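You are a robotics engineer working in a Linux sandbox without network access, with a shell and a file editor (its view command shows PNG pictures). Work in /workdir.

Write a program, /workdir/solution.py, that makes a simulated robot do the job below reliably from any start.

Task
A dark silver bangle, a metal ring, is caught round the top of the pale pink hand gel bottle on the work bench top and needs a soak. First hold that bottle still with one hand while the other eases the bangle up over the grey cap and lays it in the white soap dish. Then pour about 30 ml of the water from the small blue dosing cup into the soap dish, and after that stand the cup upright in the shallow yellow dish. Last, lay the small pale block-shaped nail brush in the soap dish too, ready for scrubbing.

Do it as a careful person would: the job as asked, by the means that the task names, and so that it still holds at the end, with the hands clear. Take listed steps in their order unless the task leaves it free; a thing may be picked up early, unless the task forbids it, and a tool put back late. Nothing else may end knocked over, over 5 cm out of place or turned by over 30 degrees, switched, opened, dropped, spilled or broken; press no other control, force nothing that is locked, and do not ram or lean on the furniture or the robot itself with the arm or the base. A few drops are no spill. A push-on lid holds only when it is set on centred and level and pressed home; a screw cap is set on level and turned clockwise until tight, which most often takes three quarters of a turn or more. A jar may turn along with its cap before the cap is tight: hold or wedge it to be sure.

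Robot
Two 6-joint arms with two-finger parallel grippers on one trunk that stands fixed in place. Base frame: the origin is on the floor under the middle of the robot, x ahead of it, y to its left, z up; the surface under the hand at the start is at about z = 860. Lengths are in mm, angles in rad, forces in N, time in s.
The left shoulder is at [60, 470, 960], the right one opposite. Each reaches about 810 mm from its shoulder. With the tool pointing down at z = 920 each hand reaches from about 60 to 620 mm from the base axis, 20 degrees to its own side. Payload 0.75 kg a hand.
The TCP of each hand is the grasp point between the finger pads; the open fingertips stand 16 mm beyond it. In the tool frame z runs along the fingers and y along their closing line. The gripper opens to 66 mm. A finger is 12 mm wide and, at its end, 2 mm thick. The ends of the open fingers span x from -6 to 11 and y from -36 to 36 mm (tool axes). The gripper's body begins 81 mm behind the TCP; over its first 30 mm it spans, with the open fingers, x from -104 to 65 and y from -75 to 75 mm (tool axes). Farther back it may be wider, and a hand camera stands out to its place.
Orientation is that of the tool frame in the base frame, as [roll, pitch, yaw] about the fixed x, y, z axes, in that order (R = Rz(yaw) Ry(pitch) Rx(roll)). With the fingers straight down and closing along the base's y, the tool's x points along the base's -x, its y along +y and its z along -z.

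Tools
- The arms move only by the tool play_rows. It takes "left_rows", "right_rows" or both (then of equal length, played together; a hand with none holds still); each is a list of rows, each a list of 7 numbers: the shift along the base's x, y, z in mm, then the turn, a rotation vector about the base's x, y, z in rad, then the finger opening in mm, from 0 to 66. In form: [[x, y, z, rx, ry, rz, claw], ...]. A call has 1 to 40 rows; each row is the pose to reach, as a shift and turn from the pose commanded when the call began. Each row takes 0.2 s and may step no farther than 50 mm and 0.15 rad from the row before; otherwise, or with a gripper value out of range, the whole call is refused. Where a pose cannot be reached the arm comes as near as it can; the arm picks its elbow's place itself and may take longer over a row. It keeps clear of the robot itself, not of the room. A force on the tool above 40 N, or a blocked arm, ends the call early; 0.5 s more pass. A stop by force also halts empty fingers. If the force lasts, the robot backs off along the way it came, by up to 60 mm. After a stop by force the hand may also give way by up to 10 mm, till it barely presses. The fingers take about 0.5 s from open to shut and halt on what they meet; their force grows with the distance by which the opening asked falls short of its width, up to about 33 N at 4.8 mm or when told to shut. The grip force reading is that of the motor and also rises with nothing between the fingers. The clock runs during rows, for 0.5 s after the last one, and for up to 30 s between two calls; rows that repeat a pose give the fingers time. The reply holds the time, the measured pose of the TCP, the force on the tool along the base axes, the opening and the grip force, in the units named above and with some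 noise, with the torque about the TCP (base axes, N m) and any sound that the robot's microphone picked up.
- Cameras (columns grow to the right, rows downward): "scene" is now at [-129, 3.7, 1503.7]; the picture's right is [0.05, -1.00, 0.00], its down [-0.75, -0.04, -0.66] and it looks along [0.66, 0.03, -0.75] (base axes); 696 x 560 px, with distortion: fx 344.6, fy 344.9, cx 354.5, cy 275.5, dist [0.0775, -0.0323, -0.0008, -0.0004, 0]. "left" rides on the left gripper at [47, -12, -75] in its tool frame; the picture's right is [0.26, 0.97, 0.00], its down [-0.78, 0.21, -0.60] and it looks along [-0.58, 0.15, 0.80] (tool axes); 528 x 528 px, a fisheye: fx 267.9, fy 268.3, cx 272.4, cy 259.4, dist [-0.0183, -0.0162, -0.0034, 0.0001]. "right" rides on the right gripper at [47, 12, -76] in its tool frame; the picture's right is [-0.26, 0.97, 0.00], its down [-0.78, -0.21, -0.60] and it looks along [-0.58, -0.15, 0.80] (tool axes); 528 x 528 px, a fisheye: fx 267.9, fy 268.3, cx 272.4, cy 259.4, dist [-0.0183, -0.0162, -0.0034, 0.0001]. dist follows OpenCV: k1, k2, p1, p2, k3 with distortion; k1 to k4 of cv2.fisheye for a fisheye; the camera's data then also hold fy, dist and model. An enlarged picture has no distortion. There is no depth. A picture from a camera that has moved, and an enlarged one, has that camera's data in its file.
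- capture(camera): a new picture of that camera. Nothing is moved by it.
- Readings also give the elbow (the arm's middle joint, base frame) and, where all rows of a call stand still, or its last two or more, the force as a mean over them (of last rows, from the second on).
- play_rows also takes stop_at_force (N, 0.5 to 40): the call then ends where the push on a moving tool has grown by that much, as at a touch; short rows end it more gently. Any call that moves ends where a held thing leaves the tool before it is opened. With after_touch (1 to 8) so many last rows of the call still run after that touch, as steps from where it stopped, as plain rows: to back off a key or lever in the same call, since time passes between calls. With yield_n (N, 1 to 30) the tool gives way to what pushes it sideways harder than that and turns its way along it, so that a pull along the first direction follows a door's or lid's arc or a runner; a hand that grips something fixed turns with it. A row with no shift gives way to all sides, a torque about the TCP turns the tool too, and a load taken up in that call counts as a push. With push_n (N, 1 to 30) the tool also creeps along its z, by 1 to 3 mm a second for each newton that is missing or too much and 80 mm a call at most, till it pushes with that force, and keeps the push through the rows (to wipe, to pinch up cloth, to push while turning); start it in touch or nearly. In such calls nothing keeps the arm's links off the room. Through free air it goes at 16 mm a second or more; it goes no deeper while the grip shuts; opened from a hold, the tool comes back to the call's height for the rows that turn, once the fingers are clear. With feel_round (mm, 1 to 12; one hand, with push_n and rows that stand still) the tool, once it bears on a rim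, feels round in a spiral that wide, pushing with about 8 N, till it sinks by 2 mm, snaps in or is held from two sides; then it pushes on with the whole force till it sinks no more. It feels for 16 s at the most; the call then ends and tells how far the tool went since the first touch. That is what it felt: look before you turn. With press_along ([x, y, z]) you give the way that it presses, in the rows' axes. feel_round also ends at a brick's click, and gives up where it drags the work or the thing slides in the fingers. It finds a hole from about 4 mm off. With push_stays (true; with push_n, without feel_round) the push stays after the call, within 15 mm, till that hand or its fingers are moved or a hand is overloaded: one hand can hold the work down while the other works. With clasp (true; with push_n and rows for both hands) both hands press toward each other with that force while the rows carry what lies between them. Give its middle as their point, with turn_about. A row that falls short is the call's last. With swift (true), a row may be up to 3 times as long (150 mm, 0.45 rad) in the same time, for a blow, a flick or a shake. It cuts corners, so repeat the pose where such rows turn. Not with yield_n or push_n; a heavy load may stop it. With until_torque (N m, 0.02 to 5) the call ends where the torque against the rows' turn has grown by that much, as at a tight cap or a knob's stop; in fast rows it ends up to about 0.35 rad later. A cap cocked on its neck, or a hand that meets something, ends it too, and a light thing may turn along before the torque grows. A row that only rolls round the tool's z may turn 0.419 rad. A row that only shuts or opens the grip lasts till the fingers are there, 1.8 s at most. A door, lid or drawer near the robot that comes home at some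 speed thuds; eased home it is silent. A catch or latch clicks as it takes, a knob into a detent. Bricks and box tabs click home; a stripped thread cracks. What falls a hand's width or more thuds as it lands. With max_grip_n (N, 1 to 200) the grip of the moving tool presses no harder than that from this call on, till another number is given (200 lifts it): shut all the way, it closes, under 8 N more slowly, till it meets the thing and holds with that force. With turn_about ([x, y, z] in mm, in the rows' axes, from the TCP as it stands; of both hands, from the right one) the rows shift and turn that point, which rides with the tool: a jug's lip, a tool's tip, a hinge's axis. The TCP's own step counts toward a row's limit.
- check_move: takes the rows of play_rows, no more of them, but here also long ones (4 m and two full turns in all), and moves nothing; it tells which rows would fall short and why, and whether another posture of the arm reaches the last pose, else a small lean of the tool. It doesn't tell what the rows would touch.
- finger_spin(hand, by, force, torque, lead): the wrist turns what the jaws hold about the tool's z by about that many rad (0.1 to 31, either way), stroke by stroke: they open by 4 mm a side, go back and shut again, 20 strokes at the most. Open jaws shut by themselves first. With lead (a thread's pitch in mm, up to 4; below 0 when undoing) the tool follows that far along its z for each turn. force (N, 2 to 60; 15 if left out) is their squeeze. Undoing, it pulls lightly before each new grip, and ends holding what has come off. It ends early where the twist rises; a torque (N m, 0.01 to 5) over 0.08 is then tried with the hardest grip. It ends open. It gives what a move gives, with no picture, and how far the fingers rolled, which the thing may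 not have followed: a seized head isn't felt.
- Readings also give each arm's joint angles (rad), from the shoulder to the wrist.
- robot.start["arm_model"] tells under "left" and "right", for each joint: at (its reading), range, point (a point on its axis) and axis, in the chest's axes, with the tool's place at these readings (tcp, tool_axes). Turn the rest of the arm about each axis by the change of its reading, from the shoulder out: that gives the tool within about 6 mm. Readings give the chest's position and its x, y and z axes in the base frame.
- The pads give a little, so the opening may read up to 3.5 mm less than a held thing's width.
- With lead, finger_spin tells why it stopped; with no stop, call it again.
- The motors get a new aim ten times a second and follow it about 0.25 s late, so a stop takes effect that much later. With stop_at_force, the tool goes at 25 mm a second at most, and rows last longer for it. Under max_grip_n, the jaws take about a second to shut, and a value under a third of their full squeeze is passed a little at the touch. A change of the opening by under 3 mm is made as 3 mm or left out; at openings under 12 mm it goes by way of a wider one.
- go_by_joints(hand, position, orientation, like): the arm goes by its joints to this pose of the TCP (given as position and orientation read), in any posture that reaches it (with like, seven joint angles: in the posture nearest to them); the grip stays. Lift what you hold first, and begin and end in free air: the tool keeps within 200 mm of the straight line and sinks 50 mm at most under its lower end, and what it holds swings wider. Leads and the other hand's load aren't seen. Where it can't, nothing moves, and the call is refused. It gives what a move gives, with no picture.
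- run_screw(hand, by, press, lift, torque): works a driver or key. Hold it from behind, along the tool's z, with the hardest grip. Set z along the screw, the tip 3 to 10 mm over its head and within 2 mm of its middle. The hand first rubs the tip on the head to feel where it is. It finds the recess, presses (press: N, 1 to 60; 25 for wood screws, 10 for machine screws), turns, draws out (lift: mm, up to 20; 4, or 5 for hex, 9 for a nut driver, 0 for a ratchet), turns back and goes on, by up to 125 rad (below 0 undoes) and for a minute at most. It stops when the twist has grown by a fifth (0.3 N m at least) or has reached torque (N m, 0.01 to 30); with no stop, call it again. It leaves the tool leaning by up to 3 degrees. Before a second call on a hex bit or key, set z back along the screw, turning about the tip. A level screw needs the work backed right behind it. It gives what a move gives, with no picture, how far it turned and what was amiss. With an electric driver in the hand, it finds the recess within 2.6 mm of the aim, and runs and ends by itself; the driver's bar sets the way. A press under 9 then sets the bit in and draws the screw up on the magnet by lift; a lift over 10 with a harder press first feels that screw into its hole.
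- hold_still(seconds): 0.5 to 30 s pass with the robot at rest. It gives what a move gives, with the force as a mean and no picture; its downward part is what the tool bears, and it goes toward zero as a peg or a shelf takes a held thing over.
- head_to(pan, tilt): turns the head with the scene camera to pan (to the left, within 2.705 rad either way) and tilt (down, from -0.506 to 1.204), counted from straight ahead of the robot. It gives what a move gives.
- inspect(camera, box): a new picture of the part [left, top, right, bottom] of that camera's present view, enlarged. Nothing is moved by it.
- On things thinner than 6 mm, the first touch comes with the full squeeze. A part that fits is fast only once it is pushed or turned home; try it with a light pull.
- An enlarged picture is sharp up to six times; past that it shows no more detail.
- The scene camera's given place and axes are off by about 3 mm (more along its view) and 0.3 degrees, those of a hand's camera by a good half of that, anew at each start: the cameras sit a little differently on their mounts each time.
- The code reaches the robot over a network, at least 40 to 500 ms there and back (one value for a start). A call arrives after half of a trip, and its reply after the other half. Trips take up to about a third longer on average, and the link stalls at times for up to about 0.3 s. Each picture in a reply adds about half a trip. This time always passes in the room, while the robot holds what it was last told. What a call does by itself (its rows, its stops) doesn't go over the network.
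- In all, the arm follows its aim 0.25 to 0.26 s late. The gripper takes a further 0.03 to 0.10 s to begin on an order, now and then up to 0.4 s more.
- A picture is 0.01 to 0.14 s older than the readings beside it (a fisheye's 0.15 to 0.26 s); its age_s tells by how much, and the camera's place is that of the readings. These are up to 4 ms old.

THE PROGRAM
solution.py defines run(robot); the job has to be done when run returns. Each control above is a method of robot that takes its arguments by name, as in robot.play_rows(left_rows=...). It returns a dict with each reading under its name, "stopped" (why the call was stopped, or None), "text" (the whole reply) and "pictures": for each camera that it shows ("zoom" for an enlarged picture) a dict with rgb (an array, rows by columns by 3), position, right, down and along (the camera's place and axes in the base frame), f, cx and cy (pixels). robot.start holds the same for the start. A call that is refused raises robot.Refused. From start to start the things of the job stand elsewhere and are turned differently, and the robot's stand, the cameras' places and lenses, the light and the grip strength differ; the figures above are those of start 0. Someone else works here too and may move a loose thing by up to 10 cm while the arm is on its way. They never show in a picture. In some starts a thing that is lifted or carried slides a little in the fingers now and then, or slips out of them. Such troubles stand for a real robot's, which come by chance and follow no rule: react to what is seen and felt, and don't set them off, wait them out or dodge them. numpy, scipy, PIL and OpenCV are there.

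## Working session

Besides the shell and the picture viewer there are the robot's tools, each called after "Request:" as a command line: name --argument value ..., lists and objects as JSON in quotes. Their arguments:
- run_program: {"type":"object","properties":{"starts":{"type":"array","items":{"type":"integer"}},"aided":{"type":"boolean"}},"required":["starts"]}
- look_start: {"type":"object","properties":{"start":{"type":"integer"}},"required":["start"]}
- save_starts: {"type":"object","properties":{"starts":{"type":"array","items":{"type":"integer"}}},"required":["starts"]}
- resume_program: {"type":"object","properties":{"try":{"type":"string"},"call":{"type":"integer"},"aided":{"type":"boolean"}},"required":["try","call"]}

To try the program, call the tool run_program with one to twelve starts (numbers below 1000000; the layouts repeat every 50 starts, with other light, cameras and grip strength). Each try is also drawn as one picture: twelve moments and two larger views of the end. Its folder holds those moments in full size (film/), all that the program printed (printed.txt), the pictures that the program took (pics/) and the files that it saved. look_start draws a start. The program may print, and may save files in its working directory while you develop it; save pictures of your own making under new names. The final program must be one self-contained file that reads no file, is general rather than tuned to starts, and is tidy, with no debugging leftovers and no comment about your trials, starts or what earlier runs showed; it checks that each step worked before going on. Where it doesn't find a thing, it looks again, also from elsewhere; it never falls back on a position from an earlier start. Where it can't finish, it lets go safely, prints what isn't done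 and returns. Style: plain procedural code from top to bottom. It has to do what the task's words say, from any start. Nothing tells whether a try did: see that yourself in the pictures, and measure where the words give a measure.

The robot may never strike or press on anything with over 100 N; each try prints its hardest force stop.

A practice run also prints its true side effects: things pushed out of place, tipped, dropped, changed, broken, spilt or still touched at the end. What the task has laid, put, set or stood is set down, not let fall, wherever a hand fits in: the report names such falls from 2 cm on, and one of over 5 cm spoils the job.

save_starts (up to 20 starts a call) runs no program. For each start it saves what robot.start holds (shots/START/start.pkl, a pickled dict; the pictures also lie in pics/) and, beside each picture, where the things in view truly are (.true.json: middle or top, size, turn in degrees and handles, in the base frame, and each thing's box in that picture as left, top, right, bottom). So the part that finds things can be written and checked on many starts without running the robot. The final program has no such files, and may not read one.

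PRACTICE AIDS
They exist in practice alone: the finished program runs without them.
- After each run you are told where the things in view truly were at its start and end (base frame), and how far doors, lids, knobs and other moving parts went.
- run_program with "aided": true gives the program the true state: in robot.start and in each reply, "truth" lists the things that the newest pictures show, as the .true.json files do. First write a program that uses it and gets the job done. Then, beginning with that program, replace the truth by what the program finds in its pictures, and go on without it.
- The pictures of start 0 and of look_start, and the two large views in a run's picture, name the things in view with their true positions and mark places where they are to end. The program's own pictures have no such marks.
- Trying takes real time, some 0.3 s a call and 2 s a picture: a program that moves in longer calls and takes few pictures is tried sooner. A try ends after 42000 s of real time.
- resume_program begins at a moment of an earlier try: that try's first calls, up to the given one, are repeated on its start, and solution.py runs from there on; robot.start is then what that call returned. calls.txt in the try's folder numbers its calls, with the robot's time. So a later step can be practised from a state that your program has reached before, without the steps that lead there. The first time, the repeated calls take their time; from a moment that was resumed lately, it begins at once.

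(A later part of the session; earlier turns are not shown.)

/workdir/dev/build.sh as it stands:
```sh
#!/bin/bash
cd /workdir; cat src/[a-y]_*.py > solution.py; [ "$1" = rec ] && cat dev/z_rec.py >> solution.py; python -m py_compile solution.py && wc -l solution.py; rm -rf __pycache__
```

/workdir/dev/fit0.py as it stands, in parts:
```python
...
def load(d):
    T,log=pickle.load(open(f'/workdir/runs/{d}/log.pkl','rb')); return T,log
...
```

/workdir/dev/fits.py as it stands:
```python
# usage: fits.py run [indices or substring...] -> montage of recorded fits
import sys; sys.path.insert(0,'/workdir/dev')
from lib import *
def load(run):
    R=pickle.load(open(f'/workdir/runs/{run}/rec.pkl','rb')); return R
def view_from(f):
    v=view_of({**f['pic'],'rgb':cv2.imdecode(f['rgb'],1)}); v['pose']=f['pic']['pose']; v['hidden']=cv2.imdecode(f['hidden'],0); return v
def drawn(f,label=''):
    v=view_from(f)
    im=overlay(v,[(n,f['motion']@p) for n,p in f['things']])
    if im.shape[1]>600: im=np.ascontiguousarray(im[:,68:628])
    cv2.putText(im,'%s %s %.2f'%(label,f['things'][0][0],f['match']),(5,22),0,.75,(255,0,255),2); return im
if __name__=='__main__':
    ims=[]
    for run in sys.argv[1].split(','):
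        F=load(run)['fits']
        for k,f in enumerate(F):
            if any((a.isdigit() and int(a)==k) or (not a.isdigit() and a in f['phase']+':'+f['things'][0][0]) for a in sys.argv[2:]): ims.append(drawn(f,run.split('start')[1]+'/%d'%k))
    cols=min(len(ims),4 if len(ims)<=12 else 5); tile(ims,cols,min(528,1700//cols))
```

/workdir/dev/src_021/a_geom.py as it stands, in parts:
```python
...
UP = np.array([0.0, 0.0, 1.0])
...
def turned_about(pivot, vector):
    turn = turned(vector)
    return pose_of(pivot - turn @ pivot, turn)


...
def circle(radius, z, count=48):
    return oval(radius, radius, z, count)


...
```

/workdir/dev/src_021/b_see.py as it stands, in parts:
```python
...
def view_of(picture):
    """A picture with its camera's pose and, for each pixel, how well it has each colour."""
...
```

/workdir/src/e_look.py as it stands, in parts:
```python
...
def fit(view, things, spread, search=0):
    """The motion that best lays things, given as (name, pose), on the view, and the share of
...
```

```bash
cd /workdir; export OMP_NUM_THREADS=1 OPENBLAS_NUM_THREADS=1
cat > /tmp/onb.py <<'E'
import sys; sys.path.insert(0,'/workdir/dev')
import lib
from lib import *
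from multiprocessing import Pool
def one(d):
    try: R=pickle.load(open(d+'/rec.pkl','rb'))
    except Exception: return d,[]
    out=[]; last=None
    for f in R['fits']:
        if f['phase'].endswith('seen_on_bottle') and f['t']!=last:
            last=f['t']; v=view_of({**f['pic'],'rgb':cv2.imdecode(f['rgb'],1)}); seat=f['things'][0][1]; ms=[]
            for tilt in [np.zeros(3),*circle(0.24,0,8)]:
                guess=turned_about(seat[:3,3]-22*UP,tilt)@seat
                ms.append(fit(v,[('bangle',guess)],[3,3,1,.1,.1,0],9*(not any(tilt)))[1])
            out.append('t%.0f was %.2f now %.2f/%.2f'%(f['t'],f['match'],ms[0],max(ms[1:])))
    return d,out
for d,o in Pool(2).imap(one,sorted(glob.glob('/workdir/runs/02[01]_*')+glob.glob('/workdir/runs/012_*'))): print(d[-12:],*o,sep=' | ')
E
timeout 550 python /tmp/onb.py
```

```text
012_start152 | t8 was 0.66 now 0.67/0.66 | t85 was 0.12 now 0.18/0.14
012_start156 | t8 was 0.61 now 0.65/0.62 | t83 was 0.16 now 0.18/0.13
012_start158 | t7 was 0.65 now 0.65/0.66 | t79 was 0.14 now 0.20/0.15
012_start163 | t8 was 0.67 now 0.68/0.68 | t98 was 0.12 now 0.20/0.16
012_start164 | t8 was 0.70 now 0.70/0.70 | t80 was 0.17 now 0.25/0.17
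012_start169 | t8 was 0.69 now 0.70/0.70 | t97 was 0.16 now 0.28/0.16
012_start171
012_start173 | t8 was 0.63 now 0.65/0.64 | t79 was 0.13 now 0.25/0.14
012_start181 | t8 was 0.64 now 0.66/0.64 | t82 was 0.11 now 0.18/0.14
012_start187
012_start190 | t8 was 0.67 now 0.69/0.67 | t88 was 0.14 now 0.28/0.18
012_start198 | t5 was 0.64 now 0.65/0.65 | t91 was 0.12 now 0.22/0.16
020_start302 | t8 was 0.59 now 0.59/0.58 | t105 was 0.13 now 0.17/0.12
020_start305 | t9 was 0.67 now 0.67/0.67 | t105 was 0.12 now 0.22/0.14
020_start311 | t9 was 0.67 now 0.67/0.67 | t114 was 0.13 now 0.20/0.13
020_start316 | t8 was 0.68 now 0.68/0.68 | t102 was 0.12 now 0.17/0.14
020_start318 | t9 was 0.63 now 0.65/0.64 | t124 was 0.09 now 0.22/0.14
020_start322 | t8 was 0.61 now 0.66/0.62 | t106 was 0.12 now 0.24/0.15
020_start325 | t8 was 0.68 now 0.69/0.68 | t99 was 0.14 now 0.27/0.15
020_start329 | t9 was 0.67 now 0.67/0.67 | t100 was 0.13 now 0.18/0.14
020_start333 | t9 was 0.59 now 0.65/0.61 | t107 was 0.10 now 0.22/0.14
020_start334 | t8 was 0.58 now 0.62/0.60 | t114 was 0.10 now 0.16/0.13
020_start342 | t9 was 0.63 now 0.65/0.64 | t109 was 0.11 now 0.21/0.13
020_start347 | t7 was 0.70 now 0.71/0.71 | t105 was 0.13 now 0.21/0.15
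021_start400 | t8 was 0.69 now 0.69/0.69 | t81 was 0.60 now 0.61/0.61 | t147 was 0.12 now 0.19/0.12
021_start402 | t9 was 0.64 now 0.64/0.64 | t78 was 0.23 now 0.58/0.60 | t146 was 0.11 now 0.18/0.12
021_start405 | t9 was 0.65 now 0.67/0.65 | t80 was 0.20 now 0.61/0.58 | t145 was 0.12 now 0.18/0.14
021_start407 | t8 was 0.62 now 0.67/0.62 | t98 was 0.10 now 0.18/0.13
021_start409 | t8 was 0.69 now 0.69/0.69 | t103 was 0.14 now 0.22/0.15
021_start410 | t7 was 0.58 now 0.58/0.59 | t96 was 0.11 now 0.16/0.13
021_start411 | t8 was 0.62 now 0.62/0.62 | t107 was 0.12 now 0.21/0.15
021_start412 | t48 was 0.67 now 0.68/0.67 | t169 was 0.10 now 0.16/0.12
021_start420 | t41 was 0.04 now 0.05/0.05 | t91 was 0.04 now 0.05/0.05 | t135 was 0.04 now 0.05/0.05 | t184 was 0.03 now 0.05/0.05 | t226 was 0.04 now 0.05/0.05 | t276 was 0.04 now 0.05/0.05 | t319 was 0.05 now 0.05/0.05 | t371 was 0.05 now 0.05/0.05 | t430 was 0.30 now 0.62/0.44
021_start426 | t8 was 0.67 now 0.68/0.68 | t95 was 0.14 now 0.20/0.15
021_start427 | t8 was 0.62 now 0.63/0.62 | t95 was 0.11 now 0.22/0.15
021_start429 | t8 was 0.63 now 0.67/0.65 | t94 was 0.12 now 0.22/0.14
```

```bash
cd /workdir; awk 'length>100{print FILENAME": "FNR": "length}' src/*.py; python -m pyflakes --version 2>/dev/null; dev/build.sh rec; cat /tmp/wet.py
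```

```text
1621 solution.py
import sys,re; sys.path.insert(0,'/workdir/dev')
from lib import *
from fits import load, view_from
ims=[]
for run in sys.argv[1:]:
    F=load(run)['fits']; log=open(f'/workdir/runs/{run}/log.txt').read()
    ks=[k for k,f in enumerate(F) if f['phase'].startswith('pour_water/pour/look') and f['things'][0][0]=='cup']
    f=F[ks[1]]; hold=f['motion']@f['things'][0][1]; arm=SimpleNamespace(hold=hold)
    dish0=F[ks[1]+1]['things'][0][1]
    az,lean=map(float,re.findall(r'plan pour_water/pour/pouring l cost \S+ az (\S+) lean (\S+)',log)[1])
    seg=log.split('plan pour_water/pour/pouring')[2]
    tcp=np.array(re.findall(r'move pour_water/pour l to \[([^\]]*)\]',seg)[0].split(),float)+BENCH*UP
    dip=np.arccos(-hold[2,2])-np.radians(lean)
    best=None
    for sense in (-1,1):
        start=pose_of(tcp,turned(np.radians(az)*UP)@turned([0,dip,0])@cup_turn(arm,0))
        a,b=(roll_that_leaves(arm,start,sense,ml) for ml in (44,11))
        c=rolled(start,(a+b)/2)@hold; e=np.hypot(*(lip_of(c)+8*c[:3,2]-dish0[:3,3])[:2])
        if best is None or e<best[0]: best=(e,sense,start,a,b)
    e,sense,start,a,b=best
    ph='lay_brush/lay_in_soap_dish/look' if '410' not in run else 'pour_water/pour/look'
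    ks=[k for k,f in enumerate(F) if f['phase'].startswith(ph) and f['things'][0][0]=='soap dish']
    f=F[ks[0] if '410' not in run else ks[2]]; v=view_from(f); dish=f['motion']@f['things'][0][1]
    g=np.stack(np.meshgrid(np.arange(125,-125,-.6),np.arange(125,-125,-.6)),-1)[...,::-1]
    pts=np.concatenate([g+dish[:2,3],np.full(g.shape[:2]+(1,),dish[2,3])],-1)
    im=sampled(v['rgb'],project(v,pts.reshape(-1,3)).reshape(g.shape))[:,:,::-1].copy()
    def px(p): d=p[:2]-dish0[:2,3]; return (int((125-d[1])/.6),int((125-d[0])/.6))
    for p in carried(dish0,oval(54,41.5,0)): cv2.circle(im,px(p),1,(0,160,0),-1)
    hs=[]
    for r in np.linspace(a,b,4):
        c=rolled(start,r)@hold; l=lip_of(c); ft=carried(c,circle(CUP_FOOT_RADIUS,0,90)); ft=ft[ft[:,2].argmin()]
        cv2.line(im,px(l),px(ft),(255,0,0),1); cv2.circle(im,px(l),3,(0,0,255),-1); cv2.circle(im,px(ft),3,(255,0,0),-1); hs.append((round(l[2]-BENCH),round(ft[2]-BENCH)))
    print(run,'err %.1f sense %d dip %.0f roll %.0f..%.0f'%(e,sense,np.degrees(dip),np.degrees(a),np.degrees(b)),hs)
    cv2.putText(im,run.split('start')[1],(5,22),0,.75,(255,0,255),2); ims.append(im)
tile(ims,4,420)
```

Request:
run_program --starts '[456,473,460,462,463,487,464,477,498,474,481,490]' --aided false

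```text
start 456: the program ran to its end; ended at 249 s after 112 calls; force stops 0; side effects: none; picture: runs/023_start456/film.png
truly, at the start (base frame, mm): hand gel bottle middle [440.0, -200.0, 926.0], turned 90.0 degrees; silver bangle middle [440.0, -200.0, 955.0], turned 90.0 degrees; soap dish top [509.0, -83.0, 865.0], turned -1.0 degrees; dosing cup middle [457.0, 193.0, 888.0], turned -58.0 degrees; soap dish middle [509.0, -83.0, 883.0], turned -1.0 degrees; coin dish top [315.0, 93.0, 863.0], turned -53.0 degrees; nail brush middle [274.0, -38.0, 866.0], turned 60.0 degrees; hand gel bottle cap middle [440.0, -200.0, 988.0], turned 90.0 degrees; coin dish middle [315.0, 93.0, 870.0], turned -53.0 degrees; rechargeable battery middle [550.0, -220.0, 885.0], turned 90.0 degrees; rechargeable battery middle [570.0, -170.0, 885.0], turned 90.0 degrees; rechargeable battery middle [550.0, -320.0, 885.0], turned 90.0 degrees; rechargeable battery middle [570.0, -270.0, 885.0], turned 90.0 degrees; measuring jug middle [600.0, 50.0, 932.0], turned -170.0 degrees; rechargeable battery middle [570.0, -370.0, 885.0], turned 90.0 degrees; folded glasses middle [560.0, 240.0, 881.0], turned -98.0 degrees
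truly, at the end (base frame, mm): hand gel bottle middle [443.0, -199.0, 927.0], turned 90.0 degrees; soap dish top [508.0, -83.0, 865.0], turned -2.0 degrees; dosing cup middle [312.0, 94.0, 892.0], turned -118.0 degrees; soap dish middle [508.0, -83.0, 883.0], turned -2.0 degrees; coin dish top [315.0, 93.0, 863.0], turned -53.0 degrees; nail brush middle [509.0, -84.0, 876.0], turned 74.0 degrees; hand gel bottle cap middle [443.0, -199.0, 989.0], turned 90.0 degrees; alarm test button middle [603.0, -462.0, 937.0], slid to -0.0 (shut 0.0, open 3.0); rechargeable battery middle [570.0, -370.0, 885.0], turned 90.0 degrees; carbon monoxide alarm middle [601.0, -481.0, 899.0], turned -100.0 degrees; rechargeable battery middle [550.0, -320.0, 885.0], turned 90.0 degrees; refill pot middle [580.0, -610.0, 900.0], turned 90.0 degrees; alarm battery cover middle [657.0, -539.0, 965.0], turned to 165.0 degrees (shut 0.0, open 165.0); travel pot middle [560.0, -695.0, 892.0], turned 90.0 degrees; folded glasses middle [560.0, 240.0, 881.0], turned -98.0 degrees; rechargeable battery middle [570.0, -270.0, 885.0], turned 90.0 degrees
truly, parts that move: alarm test button slides from 0 (shut) to 3 (open) mm: -0 at the start, -0 to -0 on the way, -0 at the end; alarm battery cover turns from 0 (shut) to 165 (open) degrees: 165 at the start, 165 to 165 on the way, 165 at the end; dental drawer slides from 0 (shut) to 350 (open) mm: 0 at the start, 0 to 0 on the way, 0 at the end; ultrasonic start button slides from 0 (shut) to 3 (open) mm: -0 at the start, -0 to -0 on the way, -0 at the end; pegs drawer slides from 0 (shut) to 350 (open) mm: 0 at the start, 0 to 0 on the way, 0 at the end; ultrasonic cleaner lid turns from 0 (shut) to 105 (open) degrees: -0 at the start, -0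 to -0 on the way, -0 at the end; steriliser button slides from 0 (shut) to 3 (open) mm: -0 at the start, -0 to -0 on the way, -0 at the end
246 Done, with 31 ml poured.

start 473: the program ran to its end; ended at 294 s after 130 calls; force stops 0; side effects: none; picture: runs/023_start473/film.png
truly, at the start (base frame, mm): hand gel bottle middle [440.0, -200.0, 926.0], turned 90.0 degrees; silver bangle middle [440.0, -200.0, 955.0], turned 90.0 degrees; soap dish top [513.0, -86.0, 865.0], turned 2.0 degrees; dosing cup middle [422.0, 126.0, 888.0], turned -85.0 degrees; soap dish middle [513.0, -86.0, 883.0], turned 2.0 degrees; coin dish top [318.0, 112.0, 863.0], turned -92.0 degrees; nail brush middle [350.0, -101.0, 866.0], turned 88.0 degrees; hand gel bottle cap middle [440.0, -200.0, 988.0], turned 90.0 degrees; coin dish middle [318.0, 112.0, 870.0], turned -92.0 degrees; rechargeable battery middle [550.0, -220.0, 885.0], turned 90.0 degrees; rechargeable battery middle [550.0, -320.0, 885.0], turned 90.0 degrees; rechargeable battery middle [570.0, -270.0, 885.0], turned 90.0 degrees; rechargeable battery middle [570.0, -170.0, 885.0], turned 90.0 degrees; rechargeable battery middle [570.0, -370.0, 885.0], turned 90.0 degrees; measuring jug middle [600.0, 50.0, 932.0], turned -170.0 degrees; alarm test button middle [603.0, -462.0, 937.0], slid to -0.0 (shut 0.0, open 3.0)
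truly, at the end (base frame, mm): hand gel bottle middle [442.0, -199.0, 927.0], turned 90.0 degrees; soap dish top [513.0, -86.0, 865.0], turned 2.0 degrees; dosing cup middle [318.0, 113.0, 892.0], turned -105.0 degrees; soap dish middle [513.0, -86.0, 883.0], turned 2.0 degrees; coin dish top [318.0, 112.0, 863.0], turned -92.0 degrees; nail brush middle [515.0, -83.0, 883.0], turned 123.0 degrees; hand gel bottle cap middle [442.0, -199.0, 989.0], turned 90.0 degrees; alarm test button middle [603.0, -462.0, 937.0], slid to -0.0 (shut 0.0, open 3.0); rechargeable battery middle [570.0, -370.0, 885.0], turned 90.0 degrees; carbon monoxide alarm middle [601.0, -481.0, 899.0], turned -100.0 degrees; rechargeable battery middle [550.0, -320.0, 885.0], turned 90.0 degrees; refill pot middle [580.0, -610.0, 900.0], turned 90.0 degrees; alarm battery cover middle [657.0, -539.0, 965.0], turned to 165.0 degrees (shut 0.0, open 165.0); travel pot middle [560.0, -695.0, 892.0], turned 90.0 degrees; folded glasses middle [560.0, 240.0, 881.0], turned -98.0 degrees; rechargeable battery middle [570.0, -270.0, 885.0], turned 90.0 degrees
truly, parts that move: alarm test button slides from 0 (shut) to 3 (open) mm: -0 at the start, -0 to -0 on the way, -0 at the end; alarm battery cover turns from 0 (shut) to 165 (open) degrees: 165 at the start, 165 to 165 on the way, 165 at the end; dental drawer slides from 0 (shut) to 350 (open) mm: 0 at the start, 0 to 0 on the way, 0 at the end; ultrasonic start button slides from 0 (shut) to 3 (open) mm: -0 at the start, -0 to -0 on the way, -0 at the end; steriliser button slides from 0 (shut) to 3 (open) mm: -0 at the start, -0 to -0 on the way, -0 at the end
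223 Setback: the right hand does not see the brush where it was
292 Done, with 31 ml poured.

start 460: the program ran to its end; ended at 289 s after 131 calls; force stops 0; side effects: none; picture: runs/023_start460/film.png
truly, at the start (base frame, mm): hand gel bottle middle [490.0, -100.0, 926.0], turned 90.0 degrees; silver bangle middle [490.0, -100.0, 955.0], turned 90.0 degrees; soap dish top [461.0, 65.0, 865.0], turned -2.0 degrees; dosing cup middle [509.0, 310.0, 888.0], turned 44.0 degrees; soap dish middle [461.0, 65.0, 883.0], turned -2.0 degrees; coin dish top [344.0, 238.0, 863.0], turned -180.0 degrees; nail brush middle [334.0, -137.0, 866.0], turned -106.0 degrees; coin dish middle [344.0, 238.0, 870.0], turned -180.0 degrees; soda cup middle [620.0, -690.0, 900.0], turned 90.0 degrees; travel pot middle [610.0, -595.0, 892.0], turned 90.0 degrees; hand gel bottle cap middle [490.0, -100.0, 988.0], turned 90.0 degrees; refill pot middle [630.0, -510.0, 900.0], turned 90.0 degrees; measuring jug middle [650.0, 150.0, 932.0], turned -170.0 degrees; folded glasses middle [610.0, 340.0, 881.0], turned -98.0 degrees; kitchen scale middle [655.0, -870.0, 869.0], turned 0.0 degrees
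truly, at the end (base frame, mm): hand gel bottle middle [490.0, -98.0, 927.0], turned 90.0 degrees; silver bangle middle [461.0, 66.0, 872.0], turned 134.0 degrees; soap dish top [461.0, 65.0, 865.0], turned -2.0 degrees; dosing cup middle [345.0, 238.0, 892.0], turned 14.0 degrees; soap dish middle [461.0, 65.0, 883.0], turned -2.0 degrees; coin dish top [344.0, 238.0, 863.0], turned -180.0 degrees; nail brush middle [469.0, 67.0, 877.0], turned -146.0 degrees; coin dish middle [344.0, 238.0, 870.0], turned -180.0 degrees; refill pot middle [630.0, -510.0, 900.0], turned 90.0 degrees; travel pot middle [610.0, -595.0, 892.0], turned 90.0 degrees; alarm test button middle [653.0, -362.0, 937.0], slid to -0.0 (shut 0.0, open 3.0); folded glasses middle [610.0, 340.0, 881.0], turned -98.0 degrees
truly, parts that move: alarm test button slides from 0 (shut) to 3 (open) mm: -0 at the start, -0 to -0 on the way, -0 at the end; alarm battery cover turns from 0 (shut) to 165 (open) degrees: 165 at the start, 165 to 165 on the way, 165 at the end; tester probe arm turns from 0 (shut) to 105 (open) degrees: 100 at the start, 100 to 100 on the way, 100 at the end; dental drawer slides from 0 (shut) to 350 (open) mm: 0 at the start, 0 to 0 on the way, 0 at the end; ultrasonic start button slides from 0 (shut) to 3 (open) mm: -0 at the start, -0 to -0 on the way, -0 at the end; pegs drawer slides from 0 (shut) to 350 (open) mm: 0 at the start, 0 to 0 on the way, 0 at the end; ultrasonic cleaner lid turns from 0 (shut) to 105 (open) degrees: -0 at the start, -0 to -0 on the way, -0 at the end
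215 Setback: the left hand does not see the brush where it was
284 Done, with 29 ml poured.

start 462: the program ran to its end; ended at 251 s after 113 calls; force stops 0; side effects: none; picture: runs/023_start462/film.png
truly, at the start (base frame, mm): hand gel bottle middle [440.0, -150.0, 926.0], turned 90.0 degrees; silver bangle middle [440.0, -150.0, 955.0], turned 90.0 degrees; soap dish top [437.0, 7.0, 865.0], turned 95.0 degrees; dosing cup middle [463.0, 161.0, 888.0], turned -98.0 degrees; soap dish middle [437.0, 7.0, 883.0], turned 95.0 degrees; coin dish top [334.0, 159.0, 863.0], turned 14.0 degrees; nail brush middle [307.0, 44.0, 866.0], turned 152.0 degrees; hand gel bottle cap middle [440.0, -150.0, 988.0], turned 90.0 degrees; coin dish middle [334.0, 159.0, 870.0], turned 14.0 degrees; rechargeable battery middle [570.0, -120.0, 885.0], turned 90.0 degrees; measuring jug middle [600.0, 100.0, 932.0], turned -170.0 degrees; rechargeable battery middle [570.0, -220.0, 885.0], turned 90.0 degrees; rechargeable battery middle [550.0, -270.0, 885.0], turned 90.0 degrees; folded glasses middle [560.0, 290.0, 881.0], turned -98.0 degrees; rechargeable battery middle [570.0, -320.0, 885.0], turned 90.0 degrees
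truly, at the end (base frame, mm): hand gel bottle middle [443.0, -149.0, 927.0], turned 90.0 degrees; silver bangle middle [438.0, 4.0, 872.0], turned 67.0 degrees; soap dish top [437.0, 7.0, 865.0], turned 95.0 degrees; dosing cup middle [334.0, 160.0, 892.0], turned -99.0 degrees; soap dish middle [437.0, 7.0, 883.0], turned 95.0 degrees; coin dish top [334.0, 159.0, 863.0], turned 14.0 degrees; nail brush middle [434.0, 6.0, 877.0], turned 144.0 degrees; alarm test button middle [603.0, -412.0, 937.0], slid to -0.0 (shut 0.0, open 3.0); hand gel bottle cap middle [443.0, -149.0, 989.0], turned 90.0 degrees; refill pot middle [580.0, -560.0, 900.0], turned 90.0 degrees; carbon monoxide alarm middle [602.0, -430.0, 899.0], turned -100.0 degrees; alarm battery cover middle [657.0, -488.0, 965.0], turned to 165.0 degrees (shut 0.0, open 165.0); travel pot middle [560.0, -645.0, 892.0], turned 90.0 degrees; rechargeable battery middle [570.0, -320.0, 885.0], turned 90.0 degrees; rechargeable battery middle [550.0, -270.0, 885.0], turned 90.0 degrees; folded glasses middle [560.0, 290.0, 881.0], turned -98.0 degrees
truly, parts that move: alarm test button slides from 0 (shut) to 3 (open) mm: -0 at the start, -0 to -0 on the way, -0 at the end; alarm battery cover turns from 0 (shut) to 165 (open) degrees: 165 at the start, 165 to 165 on the way, 165 at the end; tester probe arm turns from 0 (shut) to 105 (open) degrees: 100 at the start, 100 to 100 on the way, 100 at the end; tester contact slides from 0 (shut) to 2 (open) mm: -0 at the start, -0 to -0 on the way, -0 at the end; dental drawer slides from 0 (shut) to 350 (open) mm: 0 at the start, 0 to 0 on the way, 0 at the end; alarm battery contact slides from 0 (shut) to 2 (open) mm: -0 at the start, -0 to -0 on the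 way, -0 at the end; ultrasonic start button slides from 0 (shut) to 3 (open) mm: -0 at the start, -0 to -0 on the way, -0 at the end
248 Done, with 29 ml poured.

start 463: the program ran to its end; ended at 257 s after 114 calls; force stops 0; side effects: none; picture: runs/023_start463/film.png
truly, at the start (base frame, mm): hand gel bottle middle [490.0, -200.0, 926.0], turned 90.0 degrees; silver bangle middle [490.0, -200.0, 955.0], turned 90.0 degrees; soap dish top [488.0, -82.0, 865.0], turned -91.0 degrees; dosing cup middle [462.0, 237.0, 888.0], turned 122.0 degrees; soap dish middle [488.0, -82.0, 883.0], turned -91.0 degrees; coin dish top [332.0, -12.0, 863.0], turned 176.0 degrees; nail brush middle [369.0, -109.0, 866.0], turned 134.0 degrees; hand gel bottle cap middle [490.0, -200.0, 988.0], turned 90.0 degrees; coin dish middle [332.0, -12.0, 870.0], turned 176.0 degrees; rechargeable battery middle [600.0, -220.0, 885.0], turned 90.0 degrees; rechargeable battery middle [620.0, -170.0, 885.0], turned 90.0 degrees; rechargeable battery middle [620.0, -270.0, 885.0], turned 90.0 degrees; rechargeable battery middle [600.0, -320.0, 885.0], turned 90.0 degrees; measuring jug middle [650.0, 50.0, 932.0], turned -170.0 degrees; folded glasses middle [610.0, 240.0, 881.0], turned -98.0 degrees; rechargeable battery middle [620.0, -370.0, 885.0], turned 90.0 degrees
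truly, at the end (base frame, mm): hand gel bottle middle [494.0, -200.0, 927.0], turned 89.0 degrees; silver bangle middle [487.0, -82.0, 872.0], turned 67.0 degrees; soap dish top [488.0, -82.0, 865.0], turned -91.0 degrees; dosing cup middle [332.0, -11.0, 892.0], turned 93.0 degrees; soap dish middle [488.0, -82.0, 883.0], turned -91.0 degrees; coin dish top [332.0, -12.0, 863.0], turned 176.0 degrees; nail brush middle [488.0, -83.0, 882.0], turned 117.0 degrees; hand gel bottle cap middle [494.0, -200.0, 989.0], turned 89.0 degrees; alarm test button middle [653.0, -462.0, 937.0], slid to -0.0 (shut 0.0, open 3.0); rechargeable battery middle [620.0, -370.0, 885.0], turned 90.0 degrees; rechargeable battery middle [600.0, -320.0, 885.0], turned 90.0 degrees; carbon monoxide alarm middle [652.0, -480.0, 899.0], turned -100.0 degrees
truly, parts that move: alarm test button slides from 0 (shut) to 3 (open) mm: -0 at the start, -0 to -0 on the way, -0 at the end; dental drawer slides from 0 (shut) to 350 (open) mm: 0 at the start, 0 to 0 on the way, 0 at the end; ultrasonic start button slides from 0 (shut) to 3 (open) mm: -0 at the start, -0 to -0 on the way, -0 at the end; pegs drawer slides from 0 (shut) to 350 (open) mm: 0 at the start, 0 to 0 on the way, 0 at the end; ultrasonic cleaner lid turns from 0 (shut) to 105 (open) degrees: -0 at the start, -0 to -0 on the way, -0 at the end
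254 Done, with 29 ml poured.

start 487: the program ran to its end; ended at 241 s after 112 calls; force stops 0; side effects: none; picture: runs/023_start487/film.png
truly, at the start (base frame, mm): hand gel bottle middle [440.0, -200.0, 926.0], turned 90.0 degrees; silver bangle middle [440.0, -200.0, 955.0], turned 90.0 degrees; soap dish top [471.0, -99.0, 865.0], turned 9.0 degrees; dosing cup middle [476.0, 198.0, 888.0], turned 159.0 degrees; soap dish middle [471.0, -99.0, 883.0], turned 9.0 degrees; coin dish top [306.0, 22.0, 863.0], turned 64.0 degrees; nail brush middle [311.0, -132.0, 866.0], turned -165.0 degrees; hand gel bottle cap middle [440.0, -200.0, 988.0], turned 90.0 degrees; coin dish middle [306.0, 22.0, 870.0], turned 64.0 degrees; rechargeable battery middle [550.0, -220.0, 885.0], turned 90.0 degrees; rechargeable battery middle [570.0, -170.0, 885.0], turned 90.0 degrees; rechargeable battery middle [550.0, -320.0, 885.0], turned 90.0 degrees; rechargeable battery middle [570.0, -270.0, 885.0], turned 90.0 degrees; measuring jug middle [600.0, 50.0, 932.0], turned -170.0 degrees; rechargeable battery middle [570.0, -370.0, 885.0], turned 90.0 degrees; folded glasses middle [560.0, 240.0, 881.0], turned -98.0 degrees
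truly, at the end (base frame, mm): hand gel bottle middle [443.0, -199.0, 927.0], turned 90.0 degrees; silver bangle middle [468.0, -97.0, 872.0], turned 135.0 degrees; soap dish top [470.0, -98.0, 865.0], turned 8.0 degrees; dosing cup middle [306.0, 24.0, 892.0], turned 92.0 degrees; soap dish middle [470.0, -98.0, 883.0], turned 8.0 degrees; coin dish top [306.0, 22.0, 863.0], turned 64.0 degrees; nail brush middle [469.0, -105.0, 877.0], turned -98.0 degrees; hand gel bottle cap middle [443.0, -199.0, 989.0], turned 90.0 degrees; alarm test button middle [603.0, -462.0, 937.0], slid to -0.0 (shut 0.0, open 3.0); rechargeable battery middle [570.0, -370.0, 885.0], turned 90.0 degrees; carbon monoxide alarm middle [601.0, -481.0, 899.0], turned -100.0 degrees; rechargeable battery middle [550.0, -320.0, 885.0], turned 90.0 degrees; refill pot middle [580.0, -610.0, 900.0], turned 90.0 degrees; alarm battery cover middle [657.0, -539.0, 965.0], turned to 165.0 degrees (shut 0.0, open 165.0); travel pot middle [560.0, -695.0, 892.0], turned 90.0 degrees; rechargeable battery middle [570.0, -270.0, 885.0], turned 90.0 degrees
truly, parts that move: alarm test button slides from 0 (shut) to 3 (open) mm: -0 at the start, -0 to -0 on the way, -0 at the end; alarm battery cover turns from 0 (shut) to 165 (open) degrees: 165 at the start, 165 to 165 on the way, 165 at the end; dental drawer slides from 0 (shut) to 350 (open) mm: 0 at the start, 0 to 0 on the way, 0 at the end; tester contact slides from 0 (shut) to 2 (open) mm: -0 at the start, -0 to -0 on the way, -0 at the end; ultrasonic start button slides from 0 (shut) to 3 (open) mm: -0 at the start, -0 to -0 on the way, -0 at the end; pegs drawer slides from 0 (shut) to 350 (open) mm: 0 at the start, 0 to 0 on the way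, 0 at the end; ultrasonic cleaner lid turns from 0 (shut) to 105 (open) degrees: -0 at the start, -0 to -0 on the way, -0 at the end
239 Done, with 30 ml poured.

start 464: the program ran to its end; ended at 281 s after 123 calls; force stops 0; side effects: none; picture: runs/023_start464/film.png
truly, at the start (base frame, mm): hand gel bottle middle [490.0, -150.0, 926.0], turned 90.0 degrees; silver bangle middle [490.0, -150.0, 955.0], turned 90.0 degrees; soap dish top [424.0, -21.0, 865.0], turned -105.0 degrees; dosing cup middle [471.0, 93.0, 888.0], turned 109.0 degrees; soap dish middle [424.0, -21.0, 883.0], turned -105.0 degrees; coin dish top [439.0, 248.0, 863.0], turned -17.0 degrees; nail brush middle [540.0, -77.0, 866.0], turned -140.0 degrees; hand gel bottle cap middle [490.0, -150.0, 988.0], turned 90.0 degrees; coin dish middle [439.0, 248.0, 870.0], turned -17.0 degrees; rechargeable battery middle [600.0, -170.0, 885.0], turned 90.0 degrees; rechargeable battery middle [600.0, -270.0, 885.0], turned 90.0 degrees; rechargeable battery middle [620.0, -120.0, 885.0], turned 90.0 degrees; rechargeable battery middle [620.0, -220.0, 885.0], turned 90.0 degrees; rechargeable battery middle [620.0, -320.0, 885.0], turned 90.0 degrees; measuring jug middle [650.0, 100.0, 932.0], turned -170.0 degrees; folded glasses middle [610.0, 290.0, 881.0], turned -98.0 degrees
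truly, at the end (base frame, mm): hand gel bottle middle [493.0, -149.0, 927.0], turned 90.0 degrees; silver bangle middle [424.0, -24.0, 872.0], turned 75.0 degrees; soap dish top [424.0, -21.0, 865.0], turned -105.0 degrees; dosing cup middle [439.0, 247.0, 892.0], turned 81.0 degrees; soap dish middle [424.0, -21.0, 883.0], turned -105.0 degrees; coin dish top [439.0, 248.0, 863.0], turned -17.0 degrees; nail brush middle [423.0, -20.0, 877.0], turned -85.0 degrees; coin dish middle [439.0, 248.0, 870.0], turned -17.0 degrees; hand gel bottle cap middle [493.0, -149.0, 989.0], turned 90.0 degrees; alarm test button middle [653.0, -412.0, 937.0], slid to -0.0 (shut 0.0, open 3.0); refill pot middle [630.0, -560.0, 900.0], turned 90.0 degrees; folded glasses middle [610.0, 290.0, 881.0], turned -98.0 degrees
truly, parts that move: alarm test button slides from 0 (shut) to 3 (open) mm: -0 at the start, -0 to -0 on the way, -0 at the end; dental drawer slides from 0 (shut) to 350 (open) mm: 0 at the start, 0 to 0 on the way, 0 at the end; tester contact slides from 0 (shut) to 2 (open) mm: -0 at the start, -0 to -0 on the way, -0 at the end; ultrasonic start button slides from 0 (shut) to 3 (open) mm: -0 at the start, -0 to -0 on the way, -0 at the end; pegs drawer slides from 0 (shut) to 350 (open) mm: 0 at the start, 0 to 0 on the way, 0 at the end
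276 Done, with 30 ml poured.

start 477: the program ran to its end; ended at 259 s after 111 calls; force stops 0; side effects: none; picture: runs/023_start477/film.png
truly, at the start (base frame, mm): hand gel bottle middle [390.0, -100.0, 926.0], turned 90.0 degrees; silver bangle middle [390.0, -100.0, 955.0], turned 90.0 degrees; soap dish top [458.0, 6.0, 865.0], turned -11.0 degrees; dosing cup middle [410.0, 304.0, 888.0], turned 57.0 degrees; soap dish middle [458.0, 6.0, 883.0], turned -11.0 degrees; coin dish top [241.0, 178.0, 863.0], turned -162.0 degrees; nail brush middle [309.0, 58.0, 866.0], turned -74.0 degrees; hand gel bottle cap middle [390.0, -100.0, 988.0], turned 90.0 degrees; coin dish middle [241.0, 178.0, 870.0], turned -162.0 degrees; rechargeable battery middle [500.0, -120.0, 885.0], turned 90.0 degrees; measuring jug middle [550.0, 150.0, 932.0], turned -170.0 degrees; rechargeable battery middle [520.0, -70.0, 885.0], turned 90.0 degrees; folded glasses middle [510.0, 340.0, 881.0], turned -98.0 degrees; rechargeable battery middle [520.0, -170.0, 885.0], turned 90.0 degrees; rechargeable battery middle [500.0, -220.0, 885.0], turned 90.0 degrees; rechargeable battery middle [520.0, -270.0, 885.0], turned 90.0 degrees
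truly, at the end (base frame, mm): hand gel bottle middle [391.0, -99.0, 927.0], turned 90.0 degrees; silver bangle middle [456.0, 7.0, 872.0], turned 91.0 degrees; soap dish top [457.0, 7.0, 865.0], turned -12.0 degrees; dosing cup middle [240.0, 179.0, 892.0], turned -26.0 degrees; soap dish middle [457.0, 7.0, 883.0], turned -12.0 degrees; coin dish top [241.0, 178.0, 863.0], turned -162.0 degrees; nail brush middle [455.0, 11.0, 877.0], turned -82.0 degrees; refill pot middle [530.0, -510.0, 900.0], turned 90.0 degrees; alarm test button middle [553.0, -362.0, 937.0], slid to -0.0 (shut 0.0, open 3.0); travel pot middle [510.0, -595.0, 892.0], turned 90.0 degrees; alarm battery cover middle [607.0, -439.0, 965.0], turned to 165.0 degrees (shut 0.0, open 165.0); carbon monoxide alarm middle [551.0, -381.0, 899.0], turned -100.0 degrees; folded glasses middle [510.0, 340.0, 881.0], turned -98.0 degrees; soda cup middle [520.0, -690.0, 900.0], turned 90.0 degrees; rechargeable battery middle [520.0, -270.0, 885.0], turned 90.0 degrees; hand gel bottle cap middle [391.0, -99.0, 989.0], turned 90.0 degrees
truly, parts that move: alarm test button slides from 0 (shut) to 3 (open) mm: -0 at the start, -0 to -0 on the way, -0 at the end; alarm battery cover turns from 0 (shut) to 165 (open) degrees: 165 at the start, 165 to 165 on the way, 165 at the end; dental drawer slides from 0 (shut) to 350 (open) mm: 0 at the start, 0 to 0 on the way, 0 at the end; ultrasonic start button slides from 0 (shut) to 3 (open) mm: -0 at the start, -0 to -0 on the way, -0 at the end; pegs drawer slides from 0 (shut) to 350 (open) mm: 0 at the start, 0 to 0 on the way, 0 at the end; steriliser button slides from 0 (shut) to 3 (open) mm: -0 at the start, -0 to -0 on the way, -0 at the end
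256 Done, with 30 ml poured.

start 498: the program ran to its end; ended at 247 s after 113 calls; force stops 0; side effects: none; picture: runs/023_start498/film.png
truly, at the start (base frame, mm): hand gel bottle middle [390.0, -100.0, 926.0], turned 90.0 degrees; silver bangle middle [390.0, -100.0, 955.0], turned 90.0 degrees; soap dish top [395.0, 84.0, 865.0], turned -89.0 degrees; dosing cup middle [404.0, 318.0, 888.0], turned -115.0 degrees; soap dish middle [395.0, 84.0, 883.0], turned -89.0 degrees; coin dish top [240.0, 226.0, 863.0], turned 109.0 degrees; nail brush middle [226.0, 52.0, 866.0], turned 123.0 degrees; coin dish middle [240.0, 226.0, 870.0], turned 109.0 degrees; measuring jug middle [550.0, 150.0, 932.0], turned -170.0 degrees; hand gel bottle cap middle [390.0, -100.0, 988.0], turned 90.0 degrees; folded glasses middle [510.0, 340.0, 881.0], turned -98.0 degrees; alarm test button middle [553.0, -362.0, 937.0], slid to -0.0 (shut 0.0, open 3.0); refill pot middle [530.0, -510.0, 900.0], turned 90.0 degrees; alarm battery cover middle [607.0, -439.0, 965.0], turned to 165.0 degrees (shut 0.0, open 165.0); travel pot middle [510.0, -595.0, 892.0], turned 90.0 degrees; carbon monoxide alarm middle [551.0, -381.0, 899.0], turned -100.0 degrees
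truly, at the end (base frame, mm): hand gel bottle middle [392.0, -99.0, 927.0], turned 90.0 degrees; silver bangle middle [394.0, 86.0, 872.0], turned 70.0 degrees; soap dish top [395.0, 84.0, 865.0], turned -89.0 degrees; dosing cup middle [240.0, 227.0, 892.0], turned 145.0 degrees; soap dish middle [395.0, 84.0, 883.0], turned -89.0 degrees; coin dish top [240.0, 226.0, 863.0], turned 109.0 degrees; nail brush middle [395.0, 89.0, 877.0], turned 68.0 degrees; refill pot middle [530.0, -510.0, 900.0], turned 90.0 degrees; alarm test button middle [553.0, -362.0, 937.0], slid to -0.0 (shut 0.0, open 3.0); travel pot middle [510.0, -595.0, 892.0], turned 90.0 degrees; alarm battery cover middle [607.0, -439.0, 965.0], turned to 165.0 degrees (shut 0.0, open 165.0); folded glasses middle [510.0, 340.0, 881.0], turned -98.0 degrees; carbon monoxide alarm middle [551.0, -381.0, 899.0], turned -100.0 degrees; coin dish middle [240.0, 226.0, 870.0], turned 109.0 degrees; soda cup middle [520.0, -690.0, 900.0], turned 90.0 degrees; rechargeable battery middle [520.0, -270.0, 885.0], turned 90.0 degrees
truly, parts that move: alarm test button slides from 0 (shut) to 3 (open) mm: -0 at the start, -0 to -0 on the way, -0 at the end; alarm battery cover turns from 0 (shut) to 165 (open) degrees: 165 at the start, 165 to 165 on the way, 165 at the end; dental drawer slides from 0 (shut) to 350 (open) mm: 0 at the start, 0 to 0 on the way, 0 at the end; ultrasonic start button slides from 0 (shut) to 3 (open) mm: -0 at the start, -0 to -0 on the way, -0 at the end; pegs drawer slides from 0 (shut) to 350 (open) mm: 0 at the start, 0 to 0 on the way, 0 at the end
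244 Done, with 30 ml poured.

start 474: the program ran to its end; ended at 280 s after 117 calls; force stops 0; side effects: none; picture: runs/023_start474/film.png
truly, at the start (base frame, mm): hand gel bottle middle [490.0, -100.0, 926.0], turned 90.0 degrees; silver bangle middle [490.0, -100.0, 955.0], turned 90.0 degrees; soap dish top [490.0, 70.0, 865.0], turned 90.0 degrees; dosing cup middle [512.0, 305.0, 888.0], turned -170.0 degrees; soap dish middle [490.0, 70.0, 883.0], turned 90.0 degrees; coin dish top [410.0, 283.0, 863.0], turned 105.0 degrees; nail brush middle [384.0, 81.0, 866.0], turned 116.0 degrees; hand gel bottle cap middle [490.0, -100.0, 988.0], turned 90.0 degrees; coin dish middle [410.0, 283.0, 870.0], turned 105.0 degrees; rechargeable battery middle [600.0, -120.0, 885.0], turned 90.0 degrees; rechargeable battery middle [620.0, -70.0, 885.0], turned 90.0 degrees; measuring jug middle [650.0, 150.0, 932.0], turned -170.0 degrees; folded glasses middle [610.0, 340.0, 881.0], turned -98.0 degrees; rechargeable battery middle [600.0, -220.0, 885.0], turned 90.0 degrees; rechargeable battery middle [620.0, -170.0, 885.0], turned 90.0 degrees
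truly, at the end (base frame, mm): hand gel bottle middle [493.0, -99.0, 927.0], turned 89.0 degrees; silver bangle middle [489.0, 71.0, 872.0], turned 63.0 degrees; soap dish top [490.0, 70.0, 865.0], turned 90.0 degrees; dosing cup middle [409.0, 284.0, 892.0], turned -170.0 degrees; soap dish middle [490.0, 70.0, 883.0], turned 90.0 degrees; coin dish top [410.0, 283.0, 863.0], turned 105.0 degrees; nail brush middle [489.0, 76.0, 877.0], turned 110.0 degrees; coin dish middle [410.0, 283.0, 870.0], turned 105.0 degrees; refill pot middle [630.0, -510.0, 900.0], turned 90.0 degrees; travel pot middle [610.0, -595.0, 892.0], turned 90.0 degrees; alarm test button middle [653.0, -362.0, 937.0], slid to -0.0 (shut 0.0, open 3.0); folded glasses middle [610.0, 340.0, 881.0], turned -98.0 degrees; alarm battery cover middle [707.0, -439.0, 965.0], turned to 165.0 degrees (shut 0.0, open 165.0); carbon monoxide alarm middle [651.0, -381.0, 899.0], turned -100.0 degrees
truly, parts that move: alarm battery cover turns from 0 (shut) to 165 (open) degrees: 165 at the start, 165 to 165 on the way, 165 at the end; alarm test button slides from 0 (shut) to 3 (open) mm: -0 at the start, -0 to -0 on the way, -0 at the end; dental drawer slides from 0 (shut) to 350 (open) mm: 0 at the start, 0 to 0 on the way, 0 at the end; tester contact slides from 0 (shut) to 2 (open) mm: -0 at the start, -0 to -0 on the way, -0 at the end; ultrasonic start button slides from 0 (shut) to 3 (open) mm: -0 at the start, -0 to -0 on the way, -0 at the end; pegs drawer slides from 0 (shut) to 350 (open) mm: 0 at the start, 0 to 0 on the way, 0 at the end; ultrasonic cleaner lid turns from 0 (shut) to 105 (open) degrees: -0 at the start, -0 to -0 on the way, -0 at the end
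274 Done, with 30 ml poured.

start 481: the program ran to its end; ended at 277 s after 117 calls; force stops 0; side effects: none; picture: runs/023_start481/film.png
truly, at the start (base frame, mm): hand gel bottle middle [440.0, -100.0, 926.0], turned 90.0 degrees; silver bangle middle [440.0, -100.0, 955.0], turned 90.0 degrees; soap dish top [440.0, 70.0, 865.0], turned 90.0 degrees; dosing cup middle [431.0, 318.0, 888.0], turned 177.0 degrees; soap dish middle [440.0, 70.0, 883.0], turned 90.0 degrees; coin dish top [297.0, 187.0, 863.0], turned 39.0 degrees; nail brush middle [366.0, 68.0, 866.0], turned 92.0 degrees; hand gel bottle cap middle [440.0, -100.0, 988.0], turned 90.0 degrees; coin dish middle [297.0, 187.0, 870.0], turned 39.0 degrees; folded glasses middle [560.0, 340.0, 881.0], turned -98.0 degrees; measuring jug middle [600.0, 150.0, 932.0], turned -170.0 degrees; rechargeable battery middle [570.0, -70.0, 885.0], turned 90.0 degrees; rechargeable battery middle [570.0, -170.0, 885.0], turned 90.0 degrees; rechargeable battery middle [550.0, -220.0, 885.0], turned 90.0 degrees; gum shield middle [663.0, 256.0, 867.0], turned 110.0 degrees; rechargeable battery middle [570.0, -270.0, 885.0], turned 90.0 degrees
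truly, at the end (base frame, mm): hand gel bottle middle [443.0, -99.0, 927.0], turned 90.0 degrees; silver bangle middle [439.0, 69.0, 872.0], turned 51.0 degrees; soap dish top [440.0, 70.0, 865.0], turned 90.0 degrees; dosing cup middle [295.0, 188.0, 892.0], turned 141.0 degrees; soap dish middle [440.0, 70.0, 883.0], turned 90.0 degrees; coin dish top [297.0, 187.0, 863.0], turned 39.0 degrees; nail brush middle [441.0, 70.0, 883.0], turned 87.0 degrees; refill pot middle [580.0, -510.0, 900.0], turned 90.0 degrees; alarm test button middle [603.0, -362.0, 937.0], slid to -0.0 (shut 0.0, open 3.0); travel pot middle [560.0, -595.0, 892.0], turned 90.0 degrees; folded glasses middle [560.0, 340.0, 881.0], turned -98.0 degrees; alarm battery cover middle [657.0, -439.0, 965.0], turned to 165.0 degrees (shut 0.0, open 165.0); carbon monoxide alarm middle [601.0, -381.0, 899.0], turned -100.0 degrees; coin dish middle [297.0, 187.0, 870.0], turned 39.0 degrees; soda cup middle [570.0, -690.0, 900.0], turned 90.0 degrees; rechargeable battery middle [570.0, -270.0, 885.0], turned 90.0 degrees
truly, parts that move: alarm battery cover turns from 0 (shut) to 165 (open) degrees: 165 at the start, 165 to 165 on the way, 165 at the end; alarm test button slides from 0 (shut) to 3 (open) mm: -0 at the start, -0 to -0 on the way, -0 at the end; dental drawer slides from 0 (shut) to 350 (open) mm: 0 at the start, 0 to 0 on the way, 0 at the end; pegs drawer slides from 0 (shut) to 350 (open) mm: 0 at the start, 0 to 0 on the way, 0 at the end; ultrasonic start button slides from 0 (shut) to 3 (open) mm: -0 at the start, -0 to -0 on the way, -0 at the end
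solution.py:1579: RuntimeWarning: invalid value encountered in arccos
  _note('plan', _phase(), arm.side[0], 'cost %.1f az %.0f lean %.0f reach %.0f' % (c, np.degrees(bearing(p[:, 2])), np.degrees(np.arccos(-p[2, 2])), max(np.linalg.norm(wrist_of(arm.side, q)) for q in poses)))
273 Done, with 30 ml poured.

start 490: the program ran to its end; ended at 261 s after 119 calls; force stops 0; side effects: none; picture: runs/023_start490/film.png
truly, at the start (base frame, mm): hand gel bottle middle [490.0, -200.0, 926.0], turned 90.0 degrees; silver bangle middle [490.0, -200.0, 955.0], turned 90.0 degrees; soap dish top [442.0, -16.0, 865.0], turned -90.0 degrees; dosing cup middle [502.0, 172.0, 888.0], turned -58.0 degrees; soap dish middle [442.0, -16.0, 883.0], turned -90.0 degrees; coin dish top [334.0, 130.0, 863.0], turned 119.0 degrees; nail brush middle [537.0, -118.0, 866.0], turned -172.0 degrees; hand gel bottle cap middle [490.0, -200.0, 988.0], turned 90.0 degrees; coin dish middle [334.0, 130.0, 870.0], turned 119.0 degrees; rechargeable battery middle [600.0, -220.0, 885.0], turned 90.0 degrees; rechargeable battery middle [620.0, -170.0, 885.0], turned 90.0 degrees; rechargeable battery middle [600.0, -320.0, 885.0], turned 90.0 degrees; rechargeable battery middle [620.0, -270.0, 885.0], turned 90.0 degrees; folded glasses middle [610.0, 240.0, 881.0], turned -98.0 degrees; measuring jug middle [650.0, 50.0, 932.0], turned -170.0 degrees; rechargeable battery middle [620.0, -370.0, 885.0], turned 90.0 degrees
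truly, at the end (base frame, mm): hand gel bottle middle [492.0, -199.0, 927.0], turned 90.0 degrees; silver bangle middle [441.0, -17.0, 872.0], turned 51.0 degrees; soap dish top [442.0, -16.0, 865.0], turned -90.0 degrees; dosing cup middle [333.0, 129.0, 892.0], turned -74.0 degrees; soap dish middle [442.0, -16.0, 883.0], turned -90.0 degrees; coin dish top [334.0, 130.0, 863.0], turned 119.0 degrees; nail brush middle [442.0, -18.0, 883.0], turned -115.0 degrees; hand gel bottle cap middle [492.0, -199.0, 989.0], turned 90.0 degrees; alarm test button middle [653.0, -462.0, 937.0], slid to -0.0 (shut 0.0, open 3.0); rechargeable battery middle [620.0, -370.0, 885.0], turned 90.0 degrees; rechargeable battery middle [600.0, -320.0, 885.0], turned 90.0 degrees; carbon monoxide alarm middle [651.0, -481.0, 899.0], turned -100.0 degrees; refill pot middle [630.0, -610.0, 900.0], turned 90.0 degrees
truly, parts that move: alarm test button slides from 0 (shut) to 3 (open) mm: -0 at the start, -0 to -0 on the way, -0 at the end; dental drawer slides from 0 (shut) to 350 (open) mm: 0 at the start, 0 to 0 on the way, 0 at the end; ultrasonic start button slides from 0 (shut) to 3 (open) mm: -0 at the start, -0 to -0 on the way, -0 at the end; ultrasonic cleaner lid turns from 0 (shut) to 105 (open) degrees: -0 at the start, -0 to -0 on the way, -0 at the end; pegs drawer slides from 0 (shut) to 350 (open) mm: 0 at the start, 0 to 0 on the way, 0 at the end
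258 Done, with 30 ml poured.
```

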